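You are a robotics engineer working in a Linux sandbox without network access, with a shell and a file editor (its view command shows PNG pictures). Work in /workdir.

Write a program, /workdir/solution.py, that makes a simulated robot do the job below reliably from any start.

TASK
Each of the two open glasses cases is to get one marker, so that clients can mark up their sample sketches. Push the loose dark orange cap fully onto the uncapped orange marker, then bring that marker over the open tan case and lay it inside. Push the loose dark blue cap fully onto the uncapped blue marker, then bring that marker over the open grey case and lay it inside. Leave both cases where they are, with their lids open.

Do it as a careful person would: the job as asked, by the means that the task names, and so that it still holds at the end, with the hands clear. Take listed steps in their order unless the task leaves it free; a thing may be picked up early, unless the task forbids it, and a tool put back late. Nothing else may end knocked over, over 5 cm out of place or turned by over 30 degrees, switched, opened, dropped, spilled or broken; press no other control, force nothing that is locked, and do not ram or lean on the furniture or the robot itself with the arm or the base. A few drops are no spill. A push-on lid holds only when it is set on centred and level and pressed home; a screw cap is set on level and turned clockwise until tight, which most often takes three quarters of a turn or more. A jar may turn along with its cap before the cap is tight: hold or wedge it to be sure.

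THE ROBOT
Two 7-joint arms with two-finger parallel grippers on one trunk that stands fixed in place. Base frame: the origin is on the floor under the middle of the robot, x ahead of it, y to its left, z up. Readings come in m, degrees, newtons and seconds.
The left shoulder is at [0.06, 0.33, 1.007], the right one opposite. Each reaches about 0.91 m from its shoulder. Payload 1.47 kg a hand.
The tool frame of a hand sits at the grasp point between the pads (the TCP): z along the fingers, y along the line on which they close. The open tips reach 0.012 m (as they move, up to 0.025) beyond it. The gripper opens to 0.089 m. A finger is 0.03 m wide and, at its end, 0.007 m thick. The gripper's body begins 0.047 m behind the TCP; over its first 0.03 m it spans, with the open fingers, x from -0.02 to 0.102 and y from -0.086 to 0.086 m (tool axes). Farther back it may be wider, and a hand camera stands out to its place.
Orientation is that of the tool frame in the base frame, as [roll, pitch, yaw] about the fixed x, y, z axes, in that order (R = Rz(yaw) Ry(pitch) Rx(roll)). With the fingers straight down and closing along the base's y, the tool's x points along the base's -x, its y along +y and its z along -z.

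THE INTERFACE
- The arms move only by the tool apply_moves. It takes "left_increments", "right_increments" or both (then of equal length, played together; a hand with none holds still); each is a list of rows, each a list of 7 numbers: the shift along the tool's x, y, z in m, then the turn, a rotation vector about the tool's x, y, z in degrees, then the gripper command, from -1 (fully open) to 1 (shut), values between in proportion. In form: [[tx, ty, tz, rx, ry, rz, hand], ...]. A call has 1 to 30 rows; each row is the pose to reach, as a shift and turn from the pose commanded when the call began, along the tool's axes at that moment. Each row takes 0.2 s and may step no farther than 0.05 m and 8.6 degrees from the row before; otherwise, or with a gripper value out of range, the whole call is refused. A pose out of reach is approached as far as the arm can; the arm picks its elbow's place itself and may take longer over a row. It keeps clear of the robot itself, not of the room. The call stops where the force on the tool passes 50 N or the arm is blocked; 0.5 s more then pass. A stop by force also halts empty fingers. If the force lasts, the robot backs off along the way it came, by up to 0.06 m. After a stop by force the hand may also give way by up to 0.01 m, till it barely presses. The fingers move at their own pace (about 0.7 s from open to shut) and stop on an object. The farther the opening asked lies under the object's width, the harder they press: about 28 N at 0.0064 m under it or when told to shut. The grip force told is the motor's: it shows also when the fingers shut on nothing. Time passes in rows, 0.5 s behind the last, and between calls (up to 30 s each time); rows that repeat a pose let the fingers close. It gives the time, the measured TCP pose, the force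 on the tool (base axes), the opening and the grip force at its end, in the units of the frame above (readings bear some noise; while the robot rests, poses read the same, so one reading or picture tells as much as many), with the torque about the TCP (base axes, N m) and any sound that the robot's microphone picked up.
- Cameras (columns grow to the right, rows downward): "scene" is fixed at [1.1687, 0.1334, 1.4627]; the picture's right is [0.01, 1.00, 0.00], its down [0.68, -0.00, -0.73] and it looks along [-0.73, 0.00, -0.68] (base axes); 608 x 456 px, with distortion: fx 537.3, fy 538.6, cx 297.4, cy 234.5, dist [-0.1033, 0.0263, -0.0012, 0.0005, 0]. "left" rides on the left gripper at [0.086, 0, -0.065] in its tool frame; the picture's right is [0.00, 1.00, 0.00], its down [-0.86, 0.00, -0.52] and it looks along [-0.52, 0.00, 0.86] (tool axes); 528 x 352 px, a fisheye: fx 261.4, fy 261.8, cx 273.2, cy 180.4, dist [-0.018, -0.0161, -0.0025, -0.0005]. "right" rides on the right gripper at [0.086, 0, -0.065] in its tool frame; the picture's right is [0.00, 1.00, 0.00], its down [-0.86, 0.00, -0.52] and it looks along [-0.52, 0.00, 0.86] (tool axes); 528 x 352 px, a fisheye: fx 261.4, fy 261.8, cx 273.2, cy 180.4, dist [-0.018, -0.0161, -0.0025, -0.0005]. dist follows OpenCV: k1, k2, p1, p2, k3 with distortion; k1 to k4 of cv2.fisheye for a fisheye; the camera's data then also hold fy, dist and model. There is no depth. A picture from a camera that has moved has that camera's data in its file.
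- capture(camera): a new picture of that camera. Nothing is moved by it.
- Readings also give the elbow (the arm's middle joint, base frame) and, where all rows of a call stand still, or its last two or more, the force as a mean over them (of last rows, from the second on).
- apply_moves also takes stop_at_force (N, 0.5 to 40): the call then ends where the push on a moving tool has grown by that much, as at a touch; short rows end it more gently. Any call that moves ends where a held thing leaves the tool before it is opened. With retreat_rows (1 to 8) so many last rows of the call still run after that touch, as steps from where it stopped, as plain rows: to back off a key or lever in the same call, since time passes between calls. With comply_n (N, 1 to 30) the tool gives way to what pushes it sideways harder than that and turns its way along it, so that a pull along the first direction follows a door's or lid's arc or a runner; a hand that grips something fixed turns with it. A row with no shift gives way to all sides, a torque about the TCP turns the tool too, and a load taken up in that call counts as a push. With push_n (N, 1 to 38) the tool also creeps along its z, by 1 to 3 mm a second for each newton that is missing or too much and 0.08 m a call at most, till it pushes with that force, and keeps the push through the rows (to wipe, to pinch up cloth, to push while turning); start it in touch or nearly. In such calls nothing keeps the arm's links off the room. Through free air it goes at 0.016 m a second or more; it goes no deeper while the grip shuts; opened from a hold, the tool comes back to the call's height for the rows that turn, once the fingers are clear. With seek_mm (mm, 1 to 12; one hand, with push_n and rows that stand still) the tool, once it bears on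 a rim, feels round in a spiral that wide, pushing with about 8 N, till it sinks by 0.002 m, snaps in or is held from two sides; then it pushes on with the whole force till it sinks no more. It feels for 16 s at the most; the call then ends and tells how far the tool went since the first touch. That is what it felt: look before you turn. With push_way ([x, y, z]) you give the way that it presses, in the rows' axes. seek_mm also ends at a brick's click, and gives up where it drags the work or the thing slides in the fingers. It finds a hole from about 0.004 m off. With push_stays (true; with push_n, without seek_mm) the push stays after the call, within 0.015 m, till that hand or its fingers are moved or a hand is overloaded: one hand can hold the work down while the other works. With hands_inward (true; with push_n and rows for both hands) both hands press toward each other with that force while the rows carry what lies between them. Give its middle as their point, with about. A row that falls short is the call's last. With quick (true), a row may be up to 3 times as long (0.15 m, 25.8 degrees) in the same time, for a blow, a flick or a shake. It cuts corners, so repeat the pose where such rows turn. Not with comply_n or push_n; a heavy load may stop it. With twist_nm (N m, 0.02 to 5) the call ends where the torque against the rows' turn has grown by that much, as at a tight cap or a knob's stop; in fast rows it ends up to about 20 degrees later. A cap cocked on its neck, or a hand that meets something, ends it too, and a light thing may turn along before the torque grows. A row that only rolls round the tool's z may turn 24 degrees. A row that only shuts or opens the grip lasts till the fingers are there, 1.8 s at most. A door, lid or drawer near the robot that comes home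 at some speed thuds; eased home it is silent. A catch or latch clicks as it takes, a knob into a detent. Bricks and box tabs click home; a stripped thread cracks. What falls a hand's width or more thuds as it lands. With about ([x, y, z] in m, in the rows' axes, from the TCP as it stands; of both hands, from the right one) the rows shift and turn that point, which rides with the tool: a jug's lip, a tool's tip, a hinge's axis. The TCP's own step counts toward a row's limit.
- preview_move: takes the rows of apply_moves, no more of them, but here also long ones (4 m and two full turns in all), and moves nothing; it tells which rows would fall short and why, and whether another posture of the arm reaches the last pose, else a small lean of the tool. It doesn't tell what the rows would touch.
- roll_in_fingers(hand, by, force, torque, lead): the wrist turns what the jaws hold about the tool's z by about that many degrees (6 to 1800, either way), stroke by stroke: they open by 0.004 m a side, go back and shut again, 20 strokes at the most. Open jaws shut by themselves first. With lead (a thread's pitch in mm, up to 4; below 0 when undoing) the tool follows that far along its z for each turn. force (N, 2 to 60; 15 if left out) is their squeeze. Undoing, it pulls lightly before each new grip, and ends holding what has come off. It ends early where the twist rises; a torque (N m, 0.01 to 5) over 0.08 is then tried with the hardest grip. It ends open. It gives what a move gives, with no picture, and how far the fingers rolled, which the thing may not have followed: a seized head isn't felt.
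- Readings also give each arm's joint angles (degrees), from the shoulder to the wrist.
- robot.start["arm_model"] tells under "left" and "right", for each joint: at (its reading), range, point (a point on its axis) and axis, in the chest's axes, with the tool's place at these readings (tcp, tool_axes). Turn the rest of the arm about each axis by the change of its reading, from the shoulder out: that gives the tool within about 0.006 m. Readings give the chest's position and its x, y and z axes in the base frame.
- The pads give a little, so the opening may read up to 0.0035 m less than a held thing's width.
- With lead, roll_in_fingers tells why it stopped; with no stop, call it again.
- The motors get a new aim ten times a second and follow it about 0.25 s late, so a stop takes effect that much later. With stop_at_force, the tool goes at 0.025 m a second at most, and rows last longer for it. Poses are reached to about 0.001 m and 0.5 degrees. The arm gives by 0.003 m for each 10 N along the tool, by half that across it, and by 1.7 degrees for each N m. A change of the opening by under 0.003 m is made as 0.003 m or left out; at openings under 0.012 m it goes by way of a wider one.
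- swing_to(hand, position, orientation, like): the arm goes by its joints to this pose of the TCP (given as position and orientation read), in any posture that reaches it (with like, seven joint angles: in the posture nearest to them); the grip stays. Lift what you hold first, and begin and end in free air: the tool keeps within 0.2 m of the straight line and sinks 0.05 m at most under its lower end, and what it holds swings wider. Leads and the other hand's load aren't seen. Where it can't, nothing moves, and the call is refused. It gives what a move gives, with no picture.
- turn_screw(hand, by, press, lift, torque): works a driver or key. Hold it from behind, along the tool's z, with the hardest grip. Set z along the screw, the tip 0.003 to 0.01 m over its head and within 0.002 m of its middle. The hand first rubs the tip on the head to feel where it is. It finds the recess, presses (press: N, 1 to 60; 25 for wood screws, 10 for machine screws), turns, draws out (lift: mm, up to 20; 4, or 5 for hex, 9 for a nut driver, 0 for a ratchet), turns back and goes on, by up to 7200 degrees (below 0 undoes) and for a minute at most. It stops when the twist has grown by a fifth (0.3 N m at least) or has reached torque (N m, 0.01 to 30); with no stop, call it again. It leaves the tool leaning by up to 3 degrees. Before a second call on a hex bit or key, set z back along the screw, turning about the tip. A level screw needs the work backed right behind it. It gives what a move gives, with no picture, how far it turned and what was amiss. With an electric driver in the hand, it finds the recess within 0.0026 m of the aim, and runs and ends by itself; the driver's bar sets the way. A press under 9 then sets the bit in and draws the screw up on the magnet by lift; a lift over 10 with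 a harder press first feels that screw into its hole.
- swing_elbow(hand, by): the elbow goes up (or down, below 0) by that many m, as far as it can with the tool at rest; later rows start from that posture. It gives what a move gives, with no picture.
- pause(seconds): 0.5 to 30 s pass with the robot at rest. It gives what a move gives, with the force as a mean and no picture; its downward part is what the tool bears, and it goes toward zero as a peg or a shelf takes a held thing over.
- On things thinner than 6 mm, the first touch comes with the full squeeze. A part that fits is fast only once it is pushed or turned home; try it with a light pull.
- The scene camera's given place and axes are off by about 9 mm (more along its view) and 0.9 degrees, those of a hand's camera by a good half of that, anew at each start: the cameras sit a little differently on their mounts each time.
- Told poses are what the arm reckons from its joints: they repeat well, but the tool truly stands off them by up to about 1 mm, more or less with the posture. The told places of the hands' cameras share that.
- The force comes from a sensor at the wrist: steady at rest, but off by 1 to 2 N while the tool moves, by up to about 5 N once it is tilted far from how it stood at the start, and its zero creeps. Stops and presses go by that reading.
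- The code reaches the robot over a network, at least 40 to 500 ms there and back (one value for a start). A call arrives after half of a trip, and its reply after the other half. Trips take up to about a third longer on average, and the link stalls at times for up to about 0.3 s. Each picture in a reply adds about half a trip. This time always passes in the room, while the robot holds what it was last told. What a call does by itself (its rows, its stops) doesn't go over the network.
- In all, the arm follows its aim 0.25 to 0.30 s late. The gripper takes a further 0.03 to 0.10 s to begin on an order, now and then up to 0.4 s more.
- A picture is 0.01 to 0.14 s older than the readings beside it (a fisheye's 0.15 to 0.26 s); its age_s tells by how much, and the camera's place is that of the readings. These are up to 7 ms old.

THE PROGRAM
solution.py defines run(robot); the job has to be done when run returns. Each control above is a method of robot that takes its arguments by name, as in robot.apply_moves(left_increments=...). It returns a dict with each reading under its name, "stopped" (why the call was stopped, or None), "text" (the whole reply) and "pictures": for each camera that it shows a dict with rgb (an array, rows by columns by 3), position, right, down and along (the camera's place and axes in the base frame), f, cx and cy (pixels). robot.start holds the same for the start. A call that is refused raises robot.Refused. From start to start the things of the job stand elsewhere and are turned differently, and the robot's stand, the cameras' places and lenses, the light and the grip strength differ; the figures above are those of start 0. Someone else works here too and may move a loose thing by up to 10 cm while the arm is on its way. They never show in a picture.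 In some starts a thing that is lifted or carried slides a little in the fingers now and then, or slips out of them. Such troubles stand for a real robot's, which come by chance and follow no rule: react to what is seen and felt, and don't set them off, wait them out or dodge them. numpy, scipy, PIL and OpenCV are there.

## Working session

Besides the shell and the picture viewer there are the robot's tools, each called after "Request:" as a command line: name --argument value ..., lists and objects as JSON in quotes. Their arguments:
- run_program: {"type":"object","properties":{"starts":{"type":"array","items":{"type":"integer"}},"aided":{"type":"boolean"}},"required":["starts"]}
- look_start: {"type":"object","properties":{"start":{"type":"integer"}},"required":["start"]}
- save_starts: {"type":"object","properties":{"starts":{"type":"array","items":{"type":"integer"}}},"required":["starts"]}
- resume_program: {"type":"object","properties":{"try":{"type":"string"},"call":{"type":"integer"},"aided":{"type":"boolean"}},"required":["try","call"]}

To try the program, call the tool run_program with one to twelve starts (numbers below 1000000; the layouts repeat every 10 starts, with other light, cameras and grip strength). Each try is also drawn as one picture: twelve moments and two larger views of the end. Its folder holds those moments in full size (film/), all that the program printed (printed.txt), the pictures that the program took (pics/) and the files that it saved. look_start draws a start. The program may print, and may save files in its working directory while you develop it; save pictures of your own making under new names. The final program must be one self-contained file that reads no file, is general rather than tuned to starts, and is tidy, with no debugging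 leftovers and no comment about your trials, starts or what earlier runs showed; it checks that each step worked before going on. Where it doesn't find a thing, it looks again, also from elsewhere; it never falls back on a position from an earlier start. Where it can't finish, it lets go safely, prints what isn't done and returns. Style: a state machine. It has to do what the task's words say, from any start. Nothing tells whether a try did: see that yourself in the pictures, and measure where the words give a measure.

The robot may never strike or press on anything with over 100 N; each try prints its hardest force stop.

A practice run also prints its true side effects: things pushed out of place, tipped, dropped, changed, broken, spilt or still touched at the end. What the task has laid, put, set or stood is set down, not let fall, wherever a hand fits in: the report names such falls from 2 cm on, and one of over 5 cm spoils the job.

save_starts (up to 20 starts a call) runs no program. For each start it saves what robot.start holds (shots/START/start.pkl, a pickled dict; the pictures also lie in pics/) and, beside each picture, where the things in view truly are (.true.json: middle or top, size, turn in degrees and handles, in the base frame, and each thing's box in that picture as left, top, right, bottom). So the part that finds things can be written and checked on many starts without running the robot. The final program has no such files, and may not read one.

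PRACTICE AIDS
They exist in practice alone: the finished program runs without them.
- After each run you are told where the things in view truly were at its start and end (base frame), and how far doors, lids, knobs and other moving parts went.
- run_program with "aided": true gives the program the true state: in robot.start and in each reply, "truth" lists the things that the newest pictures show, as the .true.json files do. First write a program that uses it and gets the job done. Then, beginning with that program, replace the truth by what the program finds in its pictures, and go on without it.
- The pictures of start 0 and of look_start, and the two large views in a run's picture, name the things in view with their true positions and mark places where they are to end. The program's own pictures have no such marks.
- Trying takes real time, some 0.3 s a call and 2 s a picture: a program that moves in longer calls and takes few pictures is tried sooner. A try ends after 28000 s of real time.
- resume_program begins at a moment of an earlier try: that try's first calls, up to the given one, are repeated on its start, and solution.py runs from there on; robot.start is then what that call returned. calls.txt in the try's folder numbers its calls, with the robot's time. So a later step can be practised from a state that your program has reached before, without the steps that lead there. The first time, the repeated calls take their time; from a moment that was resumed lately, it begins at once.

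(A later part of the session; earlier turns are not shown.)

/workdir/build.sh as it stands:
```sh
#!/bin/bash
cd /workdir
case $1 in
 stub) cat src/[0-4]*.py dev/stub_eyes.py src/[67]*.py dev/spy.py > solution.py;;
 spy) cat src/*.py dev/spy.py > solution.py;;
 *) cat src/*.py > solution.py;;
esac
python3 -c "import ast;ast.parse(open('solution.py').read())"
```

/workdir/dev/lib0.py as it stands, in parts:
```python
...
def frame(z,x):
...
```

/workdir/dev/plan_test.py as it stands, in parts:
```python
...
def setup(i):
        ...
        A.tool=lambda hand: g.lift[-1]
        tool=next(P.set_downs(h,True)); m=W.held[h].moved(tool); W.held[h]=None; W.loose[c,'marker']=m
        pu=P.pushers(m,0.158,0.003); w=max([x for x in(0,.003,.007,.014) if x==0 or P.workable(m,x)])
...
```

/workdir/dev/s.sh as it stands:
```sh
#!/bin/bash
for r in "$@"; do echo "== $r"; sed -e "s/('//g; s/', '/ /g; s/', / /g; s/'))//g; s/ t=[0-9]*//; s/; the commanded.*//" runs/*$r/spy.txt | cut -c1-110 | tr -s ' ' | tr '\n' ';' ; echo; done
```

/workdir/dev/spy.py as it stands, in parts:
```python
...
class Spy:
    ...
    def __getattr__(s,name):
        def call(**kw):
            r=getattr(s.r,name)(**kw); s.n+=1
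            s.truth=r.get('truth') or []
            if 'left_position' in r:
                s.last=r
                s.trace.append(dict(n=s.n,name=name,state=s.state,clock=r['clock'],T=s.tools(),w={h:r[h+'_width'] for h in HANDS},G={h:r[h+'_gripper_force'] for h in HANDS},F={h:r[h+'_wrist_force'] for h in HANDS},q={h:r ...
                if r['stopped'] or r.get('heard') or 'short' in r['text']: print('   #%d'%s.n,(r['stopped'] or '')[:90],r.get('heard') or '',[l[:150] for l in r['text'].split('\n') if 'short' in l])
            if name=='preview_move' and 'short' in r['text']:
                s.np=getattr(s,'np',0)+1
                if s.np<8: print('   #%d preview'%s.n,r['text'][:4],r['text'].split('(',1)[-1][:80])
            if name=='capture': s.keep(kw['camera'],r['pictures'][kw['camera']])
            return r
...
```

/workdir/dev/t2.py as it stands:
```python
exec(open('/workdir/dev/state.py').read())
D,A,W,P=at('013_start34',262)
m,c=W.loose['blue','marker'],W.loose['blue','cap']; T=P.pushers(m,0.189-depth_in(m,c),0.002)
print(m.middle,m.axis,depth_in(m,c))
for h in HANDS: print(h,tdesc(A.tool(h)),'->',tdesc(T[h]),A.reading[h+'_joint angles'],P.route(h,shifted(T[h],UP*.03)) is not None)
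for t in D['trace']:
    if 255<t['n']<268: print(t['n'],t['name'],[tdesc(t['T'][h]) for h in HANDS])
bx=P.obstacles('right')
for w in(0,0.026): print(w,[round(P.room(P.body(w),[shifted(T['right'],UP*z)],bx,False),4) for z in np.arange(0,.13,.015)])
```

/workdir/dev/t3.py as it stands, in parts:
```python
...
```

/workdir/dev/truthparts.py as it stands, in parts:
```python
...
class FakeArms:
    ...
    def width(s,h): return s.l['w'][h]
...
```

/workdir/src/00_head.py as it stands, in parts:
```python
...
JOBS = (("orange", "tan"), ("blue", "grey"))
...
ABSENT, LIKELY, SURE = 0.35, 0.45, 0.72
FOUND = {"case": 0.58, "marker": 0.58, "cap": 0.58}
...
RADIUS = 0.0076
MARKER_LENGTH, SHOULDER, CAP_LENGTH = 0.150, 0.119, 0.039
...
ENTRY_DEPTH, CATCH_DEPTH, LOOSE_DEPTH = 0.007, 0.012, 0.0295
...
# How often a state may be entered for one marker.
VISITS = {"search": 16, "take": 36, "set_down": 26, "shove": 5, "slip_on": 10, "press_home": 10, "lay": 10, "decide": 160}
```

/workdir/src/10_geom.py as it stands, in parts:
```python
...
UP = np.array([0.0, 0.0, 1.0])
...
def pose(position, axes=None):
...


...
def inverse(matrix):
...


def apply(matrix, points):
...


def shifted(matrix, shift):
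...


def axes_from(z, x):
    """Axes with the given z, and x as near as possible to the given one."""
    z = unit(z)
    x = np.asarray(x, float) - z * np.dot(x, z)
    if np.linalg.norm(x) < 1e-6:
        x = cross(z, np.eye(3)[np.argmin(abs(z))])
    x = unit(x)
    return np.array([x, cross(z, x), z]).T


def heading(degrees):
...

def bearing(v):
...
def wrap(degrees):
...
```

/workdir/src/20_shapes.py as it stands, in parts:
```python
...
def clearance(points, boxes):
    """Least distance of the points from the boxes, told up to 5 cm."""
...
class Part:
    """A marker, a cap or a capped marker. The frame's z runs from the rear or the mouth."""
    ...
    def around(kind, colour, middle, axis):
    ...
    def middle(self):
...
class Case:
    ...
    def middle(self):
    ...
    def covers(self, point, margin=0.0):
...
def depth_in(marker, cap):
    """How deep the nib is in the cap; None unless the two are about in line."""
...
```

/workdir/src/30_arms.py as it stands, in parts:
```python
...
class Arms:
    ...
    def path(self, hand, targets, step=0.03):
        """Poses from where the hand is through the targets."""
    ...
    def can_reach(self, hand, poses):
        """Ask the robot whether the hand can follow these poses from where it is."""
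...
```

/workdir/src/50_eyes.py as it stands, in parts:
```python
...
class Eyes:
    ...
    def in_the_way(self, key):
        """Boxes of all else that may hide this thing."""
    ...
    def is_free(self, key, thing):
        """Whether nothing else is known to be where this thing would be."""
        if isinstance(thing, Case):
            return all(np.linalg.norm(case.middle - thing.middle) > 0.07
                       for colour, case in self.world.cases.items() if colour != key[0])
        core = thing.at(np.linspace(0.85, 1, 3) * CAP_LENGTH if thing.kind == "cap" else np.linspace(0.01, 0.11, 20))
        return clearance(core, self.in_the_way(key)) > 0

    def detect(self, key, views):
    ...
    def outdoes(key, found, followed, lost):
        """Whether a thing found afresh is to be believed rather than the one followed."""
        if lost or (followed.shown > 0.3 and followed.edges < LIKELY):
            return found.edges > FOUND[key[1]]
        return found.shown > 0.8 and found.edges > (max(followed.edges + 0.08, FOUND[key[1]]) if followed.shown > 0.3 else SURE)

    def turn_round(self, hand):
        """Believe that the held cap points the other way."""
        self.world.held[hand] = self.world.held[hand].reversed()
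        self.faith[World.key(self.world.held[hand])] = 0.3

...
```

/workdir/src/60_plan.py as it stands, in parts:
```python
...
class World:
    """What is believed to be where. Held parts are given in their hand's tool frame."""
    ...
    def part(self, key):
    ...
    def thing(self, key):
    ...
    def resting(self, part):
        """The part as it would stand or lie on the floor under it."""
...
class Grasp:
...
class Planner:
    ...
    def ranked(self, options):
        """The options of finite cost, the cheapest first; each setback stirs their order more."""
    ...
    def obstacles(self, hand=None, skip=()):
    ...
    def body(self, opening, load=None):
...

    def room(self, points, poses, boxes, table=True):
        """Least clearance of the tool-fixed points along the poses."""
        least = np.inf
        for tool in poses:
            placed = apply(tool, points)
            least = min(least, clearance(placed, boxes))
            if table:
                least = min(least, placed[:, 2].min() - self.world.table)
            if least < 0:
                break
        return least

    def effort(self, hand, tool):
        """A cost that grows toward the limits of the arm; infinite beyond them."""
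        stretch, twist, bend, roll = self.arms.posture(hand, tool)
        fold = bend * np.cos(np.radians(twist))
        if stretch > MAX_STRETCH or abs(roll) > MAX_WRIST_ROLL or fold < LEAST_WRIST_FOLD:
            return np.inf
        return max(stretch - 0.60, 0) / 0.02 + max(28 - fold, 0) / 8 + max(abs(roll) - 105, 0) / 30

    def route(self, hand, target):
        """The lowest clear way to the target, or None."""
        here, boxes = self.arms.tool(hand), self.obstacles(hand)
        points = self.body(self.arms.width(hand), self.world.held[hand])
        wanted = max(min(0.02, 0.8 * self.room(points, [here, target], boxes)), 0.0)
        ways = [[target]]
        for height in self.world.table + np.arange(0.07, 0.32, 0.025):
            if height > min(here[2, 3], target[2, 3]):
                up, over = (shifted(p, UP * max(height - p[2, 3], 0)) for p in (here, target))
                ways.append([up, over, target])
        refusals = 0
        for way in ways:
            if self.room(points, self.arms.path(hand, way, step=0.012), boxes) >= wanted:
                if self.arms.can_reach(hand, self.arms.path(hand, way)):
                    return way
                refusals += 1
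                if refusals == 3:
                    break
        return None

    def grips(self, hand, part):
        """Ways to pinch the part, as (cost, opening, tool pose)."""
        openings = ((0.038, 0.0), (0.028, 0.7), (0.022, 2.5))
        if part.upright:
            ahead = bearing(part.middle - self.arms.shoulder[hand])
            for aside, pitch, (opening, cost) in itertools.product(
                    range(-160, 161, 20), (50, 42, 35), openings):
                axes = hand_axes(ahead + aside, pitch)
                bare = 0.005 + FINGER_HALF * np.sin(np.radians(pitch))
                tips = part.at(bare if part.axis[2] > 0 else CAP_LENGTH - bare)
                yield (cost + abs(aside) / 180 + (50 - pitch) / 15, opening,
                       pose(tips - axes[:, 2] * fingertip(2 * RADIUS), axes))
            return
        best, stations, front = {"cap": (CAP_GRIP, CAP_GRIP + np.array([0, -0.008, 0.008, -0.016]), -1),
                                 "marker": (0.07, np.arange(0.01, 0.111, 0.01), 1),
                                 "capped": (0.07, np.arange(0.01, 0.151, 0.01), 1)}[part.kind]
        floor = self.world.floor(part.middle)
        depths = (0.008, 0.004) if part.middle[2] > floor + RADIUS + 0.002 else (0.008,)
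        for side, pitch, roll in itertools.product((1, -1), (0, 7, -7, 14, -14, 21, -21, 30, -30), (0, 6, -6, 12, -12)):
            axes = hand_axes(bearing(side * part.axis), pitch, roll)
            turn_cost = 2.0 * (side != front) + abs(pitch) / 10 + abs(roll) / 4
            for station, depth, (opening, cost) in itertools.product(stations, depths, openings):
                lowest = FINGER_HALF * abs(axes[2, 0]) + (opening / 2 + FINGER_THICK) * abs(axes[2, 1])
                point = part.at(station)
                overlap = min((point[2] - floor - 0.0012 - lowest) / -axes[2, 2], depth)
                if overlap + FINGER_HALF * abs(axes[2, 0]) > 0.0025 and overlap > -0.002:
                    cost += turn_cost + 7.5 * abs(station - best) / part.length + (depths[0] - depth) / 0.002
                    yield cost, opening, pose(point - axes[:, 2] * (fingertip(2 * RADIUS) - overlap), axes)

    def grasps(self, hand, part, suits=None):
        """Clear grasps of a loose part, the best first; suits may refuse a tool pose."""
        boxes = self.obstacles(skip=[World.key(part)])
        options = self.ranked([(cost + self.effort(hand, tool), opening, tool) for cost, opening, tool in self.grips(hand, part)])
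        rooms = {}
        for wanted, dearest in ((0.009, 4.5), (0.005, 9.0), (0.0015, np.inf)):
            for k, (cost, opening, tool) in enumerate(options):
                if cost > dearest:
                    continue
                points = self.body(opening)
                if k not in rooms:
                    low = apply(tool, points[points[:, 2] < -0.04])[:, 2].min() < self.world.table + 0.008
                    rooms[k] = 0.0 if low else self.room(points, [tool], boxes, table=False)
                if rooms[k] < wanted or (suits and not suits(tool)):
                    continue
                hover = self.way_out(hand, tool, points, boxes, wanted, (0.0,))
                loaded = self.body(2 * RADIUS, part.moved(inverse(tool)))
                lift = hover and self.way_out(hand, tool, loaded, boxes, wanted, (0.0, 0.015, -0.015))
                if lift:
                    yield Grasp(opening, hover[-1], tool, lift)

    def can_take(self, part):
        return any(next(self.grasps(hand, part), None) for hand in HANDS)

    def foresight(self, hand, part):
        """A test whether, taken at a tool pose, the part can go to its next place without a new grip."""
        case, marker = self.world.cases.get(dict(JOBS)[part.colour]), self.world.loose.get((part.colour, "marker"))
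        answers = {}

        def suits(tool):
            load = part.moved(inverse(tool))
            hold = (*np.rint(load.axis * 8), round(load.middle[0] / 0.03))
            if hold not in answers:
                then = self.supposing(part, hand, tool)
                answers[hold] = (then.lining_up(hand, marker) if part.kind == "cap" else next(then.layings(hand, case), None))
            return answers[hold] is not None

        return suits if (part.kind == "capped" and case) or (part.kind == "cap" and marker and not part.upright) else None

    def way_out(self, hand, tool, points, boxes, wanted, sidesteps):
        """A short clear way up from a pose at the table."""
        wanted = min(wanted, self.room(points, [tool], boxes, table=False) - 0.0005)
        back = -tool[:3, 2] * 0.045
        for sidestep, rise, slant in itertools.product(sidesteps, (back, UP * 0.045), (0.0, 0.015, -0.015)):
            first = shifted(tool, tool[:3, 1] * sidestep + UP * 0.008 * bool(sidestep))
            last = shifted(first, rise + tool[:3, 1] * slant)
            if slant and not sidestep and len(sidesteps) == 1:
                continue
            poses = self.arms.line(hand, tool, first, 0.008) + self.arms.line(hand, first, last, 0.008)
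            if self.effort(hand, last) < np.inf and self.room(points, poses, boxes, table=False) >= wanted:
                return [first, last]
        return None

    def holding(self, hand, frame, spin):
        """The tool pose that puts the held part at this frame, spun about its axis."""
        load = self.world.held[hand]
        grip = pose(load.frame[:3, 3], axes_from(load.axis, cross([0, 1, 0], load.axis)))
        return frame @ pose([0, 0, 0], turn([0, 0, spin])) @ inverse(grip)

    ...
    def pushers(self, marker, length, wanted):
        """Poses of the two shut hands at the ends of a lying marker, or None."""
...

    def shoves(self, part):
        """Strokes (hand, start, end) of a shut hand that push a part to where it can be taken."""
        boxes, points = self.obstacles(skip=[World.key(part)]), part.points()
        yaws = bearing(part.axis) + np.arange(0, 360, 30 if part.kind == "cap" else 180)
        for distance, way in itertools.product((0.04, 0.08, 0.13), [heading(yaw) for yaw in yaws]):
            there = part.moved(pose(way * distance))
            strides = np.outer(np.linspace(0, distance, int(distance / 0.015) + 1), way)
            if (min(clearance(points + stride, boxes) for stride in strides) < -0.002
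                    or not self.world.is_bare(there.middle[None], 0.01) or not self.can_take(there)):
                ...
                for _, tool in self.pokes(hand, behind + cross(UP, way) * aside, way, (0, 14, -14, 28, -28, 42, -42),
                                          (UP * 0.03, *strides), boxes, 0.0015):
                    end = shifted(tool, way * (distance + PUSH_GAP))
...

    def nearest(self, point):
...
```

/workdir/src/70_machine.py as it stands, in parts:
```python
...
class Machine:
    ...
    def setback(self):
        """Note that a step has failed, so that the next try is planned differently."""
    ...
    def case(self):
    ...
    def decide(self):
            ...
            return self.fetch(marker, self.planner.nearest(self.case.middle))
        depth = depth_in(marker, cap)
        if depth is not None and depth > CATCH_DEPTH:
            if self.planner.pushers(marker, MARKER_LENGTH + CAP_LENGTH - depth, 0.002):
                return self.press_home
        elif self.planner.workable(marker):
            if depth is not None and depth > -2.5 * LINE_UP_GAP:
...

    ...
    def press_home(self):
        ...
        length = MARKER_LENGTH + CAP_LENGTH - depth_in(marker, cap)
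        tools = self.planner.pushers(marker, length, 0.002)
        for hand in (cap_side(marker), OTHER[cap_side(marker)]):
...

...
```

View /workdir/dev/a.png

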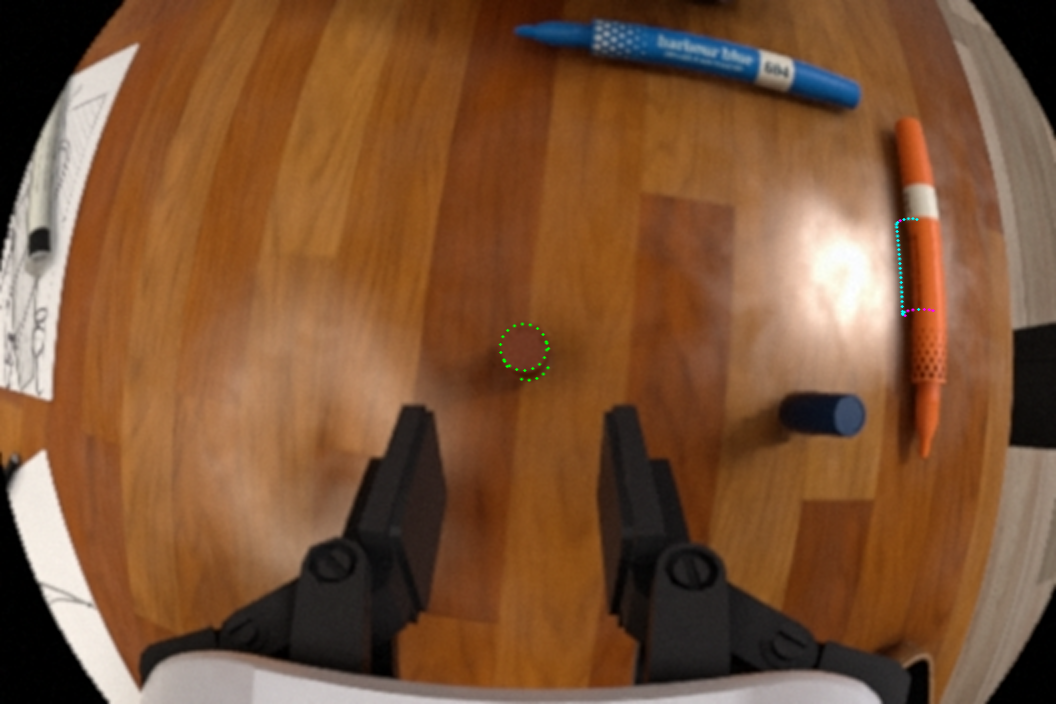

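```bash
cd /workdir && export OMP_NUM_THREADS=1 OPENBLAS_NUM_THREADS=1; python3 - <<'EOF'
p='src/50_eyes.py'; s=open(p).read()
s=s.replace("return clearance(core, self.in_the_way(key)) > 0\n","return clearance(core, self.in_the_way(key)) > 0.003\n")
a=s.index("        if lost or (followed.shown"); b=s.index("    def turn_round")
s=s[:a]+'''        if lost:
            return found.edges > FOUND[key[1]]
        if followed.shown <= 0.3:
            return found.shown > 0.8 and found.edges > SURE and found.paint > 0.7
        if followed.paint > 0.5 and np.linalg.norm(found.thing.middle - followed.thing.middle) > 0.05:
            return False
        return found.edges > max(followed.edges + 0.08, FOUND[key[1]]) and (found.shown > 0.8 or followed.edges < LIKELY)

'''+s[b:]
open(p,'w').write(s)
p='src/60_plan.py'; s=open(p).read()
a=s.index("    def route("); b=s.index("    def grips(")
s=s[:a]+'''    def route(self, hand, target):
        """The lowest clear way to the target: straight, or up, across and down; None if there's none."""
        here, boxes = self.arms.tool(hand), self.obstacles(hand)
        points = self.body(self.arms.width(hand), self.world.held[hand])
        ways = [[target]]
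        for slanted, height in itertools.product((False, True), self.world.table + np.arange(0.07, 0.32, 0.025)):
            if height > min(here[2, 3], target[2, 3]):
                ways.append([shifted(p, (p[:3, 2] / p[2, 2] if slanted else UP) * max(height - p[2, 3], 0))
                             for p in (here, target)] + [target])
        at_ends, rooms, refused = self.room(points, [here, target], boxes), {}, set()
        for wanted in (min(0.02, 0.8 * at_ends), min(0.008, 0.5 * at_ends), min(0.002, at_ends - 0.001)):
            for k, way in enumerate(ways):
                if k not in rooms:
                    rooms[k] = self.room(points, self.arms.path(hand, way, step=0.012), boxes, least=min(at_ends - 0.001, 0))
                if rooms[k] >= wanted and k not in refused and len(refused) < 4:
                    if self.arms.can_reach(hand, self.arms.path(hand, way)):
                        return way
                    refused.add(k)
        return None

'''+s[b:]
a=s.index("    def room("); b=s.index("    def effort(")
s=s[:a]+'''    def room(self, points, poses, boxes, table=True, least=0.0):
        """Clearance of the tool-fixed points along the poses; not told exactly once it's under the least."""
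        room = np.inf
        for tool in poses:
            placed = apply(tool, points)
            room = min(room, clearance(placed, boxes), placed[:, 2].min() - self.world.table if table else np.inf)
            if room < least:
                break
        return room

'''+s[b:]
s=s.replace("at_ends, rooms, refused = self.room(points, [here, target], boxes), {}, set()","at_ends, rooms, refused = self.room(points, [here], boxes), {}, set()\n        at_ends = min(at_ends, max(self.room(points, [target], boxes), 0))")
s=s.replace('''    def shoves(self, part):''','''    def best_pushers(self, marker, length):
        return next(filter(None, (self.pushers(marker, length, wanted) for wanted in (0.012, 0.006, 0.002))), None)

    def shoves(self, part):''')
open(p,'w').write(s)
p='src/70_machine.py'; s=open(p).read()
s=s.replace('''        depth = depth_in(marker, cap)
        if depth is not None and depth > CATCH_DEPTH:
            if self.planner.pushers(marker, MARKER_LENGTH + CAP_LENGTH - depth, 0.002):''','''        depth = depth_in(marker, cap)
        if self.planner.setbacks % SETBACKS_IN_PLACE == SETBACKS_IN_PLACE - 1:
            self.setback()
        elif depth is not None and depth > CATCH_DEPTH:
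            if self.planner.best_pushers(marker, MARKER_LENGTH + CAP_LENGTH - depth):''')
s=s.replace("tools = self.planner.pushers(marker, length, 0.002)","tools = self.planner.best_pushers(marker, length)")
open(p,'w').write(s)
p='src/00_head.py'; s=open(p).read()
s+='''
# With every so many setbacks the marker is taken to another place for capping.
SETBACKS_IN_PLACE = 4
'''
open(p,'w').write(s)
EOF
python3 dev/t2.py | head -3; python3 dev/t3.py 013_start32 13 orange cap | tail -2
cat > dev/fuzz.py <<'EOF'
exec(open('/workdir/dev/plan_test.py').read().split("if __name__")[0])
rng=np.random.default_rng(int(sys.argv[1])); kind=sys.argv[2]; N=int(sys.argv[3]); res=Counter(); T=Counter()
for it in range(N):
    i=it%10; A,W,P,o=setup(i); col,cc=JOBS[rng.integers(2)]; case=W.cases[cc]
    if kind!='cap': del W.loose[col,'cap']
    key=(col,'cap' if kind=='cap' else 'marker'); del W.loose[key]
    bx=P.obstacles()
    while True:
        m=apply(case.frame,np.array([rng.uniform(-.15,.15),rng.uniform(-.1,.14),0])); p=W.resting(Part.around(kind,col,m,heading(rng.uniform(0,360))))
        c=clearance(p.points(),bx)
        if 0<c<0.012 and m[0]>o[0]-0.25: break
    W.loose[key]=p; t=time.time(); loc=apply(inverse(case.frame),p.middle)
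    if kind=='capped' and any(next(P.grasps(h,p,P.foresight(h,p)),None) for h in P.nearest(case.middle)): r='direct'
    elif P.can_take(p): r='take'
    elif case.covers(p.middle): r='inside'
    elif next(P.shoves(p),None): r='shove'
    else: r='none'; print(i,cc,np.round(loc[:2],3),'%.0f'%wrap(bearing(p.axis)-bearing(case.frame[:3,0])),np.round(p.middle[:2],2),'%.0fs'%(time.time()-t))
    res[r]+=1; T[r]=max(T[r],round(time.time()-t))
print(kind,dict(res),dict(T))
EOF
(timeout 500 python3 dev/fuzz.py 1 capped 60 > dev/o1.txt 2>&1 &  timeout 500 python3 dev/fuzz.py 2 cap 60 > dev/o2.txt 2>&1; wait); cat dev/o1.txt dev/o2.txt
```

```text
[ 0.6404 -0.0791  0.7576] [0.013  0.9999 0.    ] 0.02872203841800512
left [0.642 0.025 0.807] yaw 89 lean 0 -> [0.642 0.025 0.776] yaw 89 lean 0 [37.3, 47.7, -14.2, 74.9, 12.0, 58.9, 110.7] True
right [ 0.616 -0.32   0.91 ] yaw 0 lean 0 -> [ 0.642 -0.172  0.778] yaw -1 lean 7 [4.4, 19.3, -3.9, 101.6, 1.6, 59.2, -0.5] True
follow [0.6797 0.0489 0.7695] ax [0. 0. 1.] shown 1.00 edges 0.59 paint 1.00
detect [0.6796 0.0489 0.7695] ax [0. 0. 1.] shown 1.00 edges 0.60 paint 1.00
0 grey [0.03  0.075] 86 [ 0.58 -0.08] 24s
9 tan [-0.059  0.047] 3 [0.61 0.23] 13s
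0 grey [0.019 0.085] 41 [ 0.57 -0.06] 12s
2 grey [0.014 0.09 ] 166 [ 0.71 -0.1 ] 6s
6 grey [0.09  0.048] 99 [ 0.69 -0.14] 18s
5 grey [0.013 0.062] 49 [ 0.52 -0.19] 15s
3 grey [-0.023  0.07 ] 59 [ 0.66 -0.3 ] 13s
4 tan [-0.047  0.069] -136 [0.59 0.22] 14s
0 tan [0.086 0.062] 21 [0.69 0.39] 11s
3 tan [0.054 0.059] -22 [0.64 0.23] 12s
4 grey [0.014 0.051] 168 [ 0.59 -0.24] 14s
5 grey [-0.077  0.069] -3 [ 0.43 -0.18] 11s
6 tan [0.06  0.066] -111 [0.56 0.33] 14s
2 grey [-0.103  0.011] -50 [ 0.58 -0.14] 14s
3 tan [-0.068  0.084] 49 [0.59 0.11] 15s
cap {'none': 15, 'take': 34, 'shove': 6, 'inside': 5} {'none': 24, 'take': 2, 'shove': 15, 'inside': 1}
```

```bash
cd /workdir && export OMP_NUM_THREADS=1 OPENBLAS_NUM_THREADS=1; sed -i "s/    res\[r\]+=1;/    if time.time()-t>20: print('slow',i,cc,r,np.round(loc[:2],3),'%.0f'%wrap(bearing(p.axis)-bearing(case.frame[:3,0])),'%.0fs'%(time.time()-t))\n    res[r]+=1;/" dev/fuzz.py; (timeout 400 python3 -u dev/fuzz.py 1 capped 30 > dev/o1.txt 2>&1 &  timeout 400 python3 -u -m cProfile -s cumtime dev/fuzz.py 3 capped 12 > dev/o2.txt 2>&1; wait); cat dev/o1.txt; head -40 dev/o2.txt | cut -c1-130
```

```text
slow 5 grey shove [0.098 0.113] -120 117s
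slow 6 tan direct [0.029 0.12 ] -128 32s
slow 1 tan shove [-0.034  0.09 ] 146 28s
slow 6 tan shove [0.044 0.127] 110 105s
slow 5 grey direct [0.124 0.052] -5 39s
slow 1 tan direct [-0.065  0.056] 179 26s
2 grey [-0.009  0.086] 31 [ 0.69 -0.1 ] 10s
slow 5 tan shove [0.02  0.121] 62 131s
slow 6 tan shove [0.032 0.133] -93 170s
```

```bash
cd /workdir && export OMP_NUM_THREADS=1 OPENBLAS_NUM_THREADS=1; python3 - <<'EOF'
p='src/60_plan.py'; s=open(p).read()
a=s.index("    def grasps("); b=s.index("    def can_take(")
s=s[:a]+'''    def grasps(self, hand, part, suits=None):
        """Clear grasps of a loose part, the best first; suits may refuse a tool pose."""
        boxes = self.obstacles(skip=[World.key(part)])
        lifts = list(itertools.islice(self.lifts(part, boxes), 8))
        options = self.ranked([(cost + self.effort(hand, tool), opening, tool)
                               for cost, opening, tool in (self.grips(hand, part) if lifts else ())])
        rooms = {}
        for wanted, dearest in ((0.009, 4.5), (0.005, 9.0), (0.0015, np.inf)):
            for k, (cost, opening, tool) in enumerate(options):
                if cost > dearest:
                    continue
                points = self.body(opening)
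                if k not in rooms:
                    low = apply(tool, points[points[:, 2] < -0.04])[:, 2].min() < self.world.table + 0.008
                    rooms[k] = 0.0 if low else self.room(points, [tool], boxes, table=False)
                if rooms[k] < wanted + 0.0005 or (suits and not suits(tool)):
                    continue
                hover = self.way_out(hand, tool, points, boxes, wanted, ([-tool[:3, 2] * 0.045], [UP * 0.045]))
                lift = hover and self.way_out(hand, tool, self.body(2 * RADIUS), boxes, wanted, lifts)
                if lift:
                    yield Grasp(opening, hover[-1], tool, lift)

    def lifts(self, part, boxes):
        """Shifts, aside and then up, by which a part itself comes clear of what's around it."""
        points, ways = part.points(), [heading(bearing(part.axis) + yaw) for yaw in (90, 270, 0, 180)]
        at_start = clearance(points, boxes)
        asides = [0 * UP] + [way * far + UP * 0.002 for far in (0.015, 0.035, 0.06) for way in ways]
        rises = [UP * 0.045] + [UP * 0.04 + way * 0.02 for way in ways]
        for wanted, aside, rise in itertools.product((0.006, 0.001), asides, rises):
            if (clearance(points + aside + rise, boxes) > wanted
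                    and all(clearance(points + shift, boxes) > min(wanted, at_start) - 0.001 for shift in strides([aside, aside + rise]))):
                yield [aside, aside + rise]

    def way_out(self, hand, tool, points, boxes, wanted, ways):
        """The first of these ways, each a list of shifts, that the hand can go from a pose at the table."""
        for way in ways:
            poses = [shifted(tool, shift) for shift in strides(way)[::-1]]
            if self.effort(hand, poses[0]) < np.inf and self.room(points, poses, boxes, False, wanted) >= wanted:
                return [shifted(tool, shift) for shift in way]
        return None

'''+s[b:]
a=s.index("    def way_out(self, hand, tool, points, boxes, wanted, sidesteps)"); b=s.index("    def holding(")
s=s[:a]+s[b:]
s=s.replace('''            strides = np.outer(np.linspace(0, distance, int(distance / 0.015) + 1), way)
            if (min(clearance(points + stride, boxes) for stride in strides) < -0.002''','''            sweep = strides([way * distance])
            if (any(clearance(points + shift, boxes) < -0.002 for shift in sweep)''').replace("(UP * 0.03, *strides), boxes","(0, UP * 0.03, *sweep), boxes")
s=s.replace("(0, 7, -7, 14, -14, 21, -21, 30, -30)","(0, 7, -7, 14, -14, 21, -21, 30, -30, 42, -42)")
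open(p,'w').write(s)
p='src/10_geom.py'; s=open(p).read()
s=s.replace('''def axes_from(''','''def strides(shifts, step=0.009):
    """Shifts a step apart that lead from none through the given ones."""
    return [a + (b - a) * k / count for a, b in zip([0 * UP, *shifts], shifts)
            for count in [int(np.ceil(np.linalg.norm(b - a) / step))] for k in range(1, count + 1)]


def axes_from(''')
open(p,'w').write(s)
EOF
(timeout 500 python3 -u dev/fuzz.py 1 capped 50 > dev/o1.txt 2>&1 &  timeout 500 python3 -u dev/fuzz.py 2 cap 60 > dev/o2.txt 2>&1; wait); cat dev/o1.txt dev/o2.txt
```

```text
capped {'direct': 45, 'take': 3, 'shove': 2} {'direct': 3, 'take': 6, 'shove': 5}
9 tan [-0.059  0.047] 3 [0.61 0.23] 15s
0 grey [0.019 0.085] 41 [ 0.57 -0.06] 13s
1 grey [-0.095  0.01 ] -96 [ 0.56 -0.13] 21s
slow 1 grey none [-0.095  0.01 ] -96 21s
2 grey [0.014 0.09 ] 166 [ 0.71 -0.1 ] 8s
6 grey [0.09  0.048] 99 [ 0.69 -0.14] 15s
5 grey [0.013 0.062] 49 [ 0.52 -0.19] 16s
slow 0 grey shove [-0.051  0.079] 27 21s
3 grey [-0.023  0.07 ] 59 [ 0.66 -0.3 ] 18s
4 tan [-0.047  0.069] -136 [0.59 0.22] 16s
3 tan [0.054 0.059] -22 [0.64 0.23] 14s
4 grey [0.014 0.051] 168 [ 0.59 -0.24] 19s
5 grey [-0.077  0.069] -3 [ 0.43 -0.18] 14s
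6 tan [0.06  0.066] -111 [0.56 0.33] 14s
2 grey [-0.103  0.011] -50 [ 0.58 -0.14] 14s
3 tan [-0.068  0.084] 49 [0.59 0.11] 16s
cap {'take': 33, 'shove': 8, 'inside': 5, 'none': 14} {'take': 1, 'shove': 21, 'inside': 1, 'none': 21}
```

```bash
cd /workdir && export OMP_NUM_THREADS=1 OPENBLAS_NUM_THREADS=1; python3 dev/plan_test.py | cut -c1-200 | head -4; sed -i "s/print('   #%d'%s.n,(r\['stopped'\] or '')\[:90\]/print('   #%d'%s.n,(r['stopped'] or '').split('): ')[-1][:28]/" dev/spy.py; ./build.sh spy; sed -i "s#| tr -s ' ' |#| sed -e 's/ \\\\[\\\\]//; s/orange/o/; s/blue/b/; s/left/L/; s/right/R/; s/marker/m/; s/set_down/sd/; s/press_home/press/; /cpu [0-9]\\\\./d; s/ *\$//' | tr -s ' ' |#" dev/s.sh; dev/s.sh 013_start30
```

```text
0 o=[0.695 0.02 ] | orange left [0.64 0.12] yaw -90 w 0.014 push -180/0 -90/0 cap right lean 35 -> [0.68 0.1 ] rise 30 2.7s | blue right [0.66 0.  ] yaw 90 w 0.014 push -180/0 -90/0 cap left lean 50 -
1 o=[0.695 0.02 ] | orange left [0.52 0.  ] yaw 90 w 0.014 push 90/0 -180/0 cap left lean 50 -> [0.68 0.1 ] rise 10 3.1s | blue right [ 0.58 -0.  ] yaw 75 w 0.014 push -180/0 90/0 cap left lean 50 -> 
2 o=[ 0.695 -0.03 ] | orange left [0.64 0.08] yaw -90 w 0.014 push -180/7 -90/0 cap right lean 35 -> [0.68 0.06] rise 30 4.6s | blue right [ 0.58 -0.06] yaw 75 w 0.014 push -180/0 -180/0 cap left lean
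3 o=[ 0.695 -0.03 ] | orange left [0.52 0.  ] yaw 90 w 0.014 push -180/0 -180/0 cap left lean 50 -> [ 0.68 -0.02] rise 10 1.3s | blue right [ 0.62 -0.06] yaw -105 w 0.014 push -180/0 -180/0 cap right 
== 013_start30
#0 survey;#9 take L o m;#24 sd; #27 stopped in row 7 (L hand): the held thing left the tool;The o m slipped out of the L hand.;#28 search;#32 take L o m;#43 sd;#53 take L o cap;#62 sd;#72 take L o cap;#77 take L o cap;#87 sd;#96 slip_on;#121 press;#129 press; #147 snap;#156 take L o m;#169 lay; #172 stopped in row 11 (L hand): the held thing left the tool;The o m slipped out of the L hand.;#173 search;#177 take L o m;#186 lay;#197 confirm;#197 take R b m;#210 sd;#219 take R b cap;#230 sd; #233 stopped in row 10 (R hand): the held thing L the tool;The b cap slipped out of the R hand.;#234 search;#240 take R b cap;#254 sd;#264 slip_on;#292 press;#300 press; #323 snap;#332 take R b m;#345 lay;#356 confirm;#356 finish;Both ms are capped and lie in their cases.;
```

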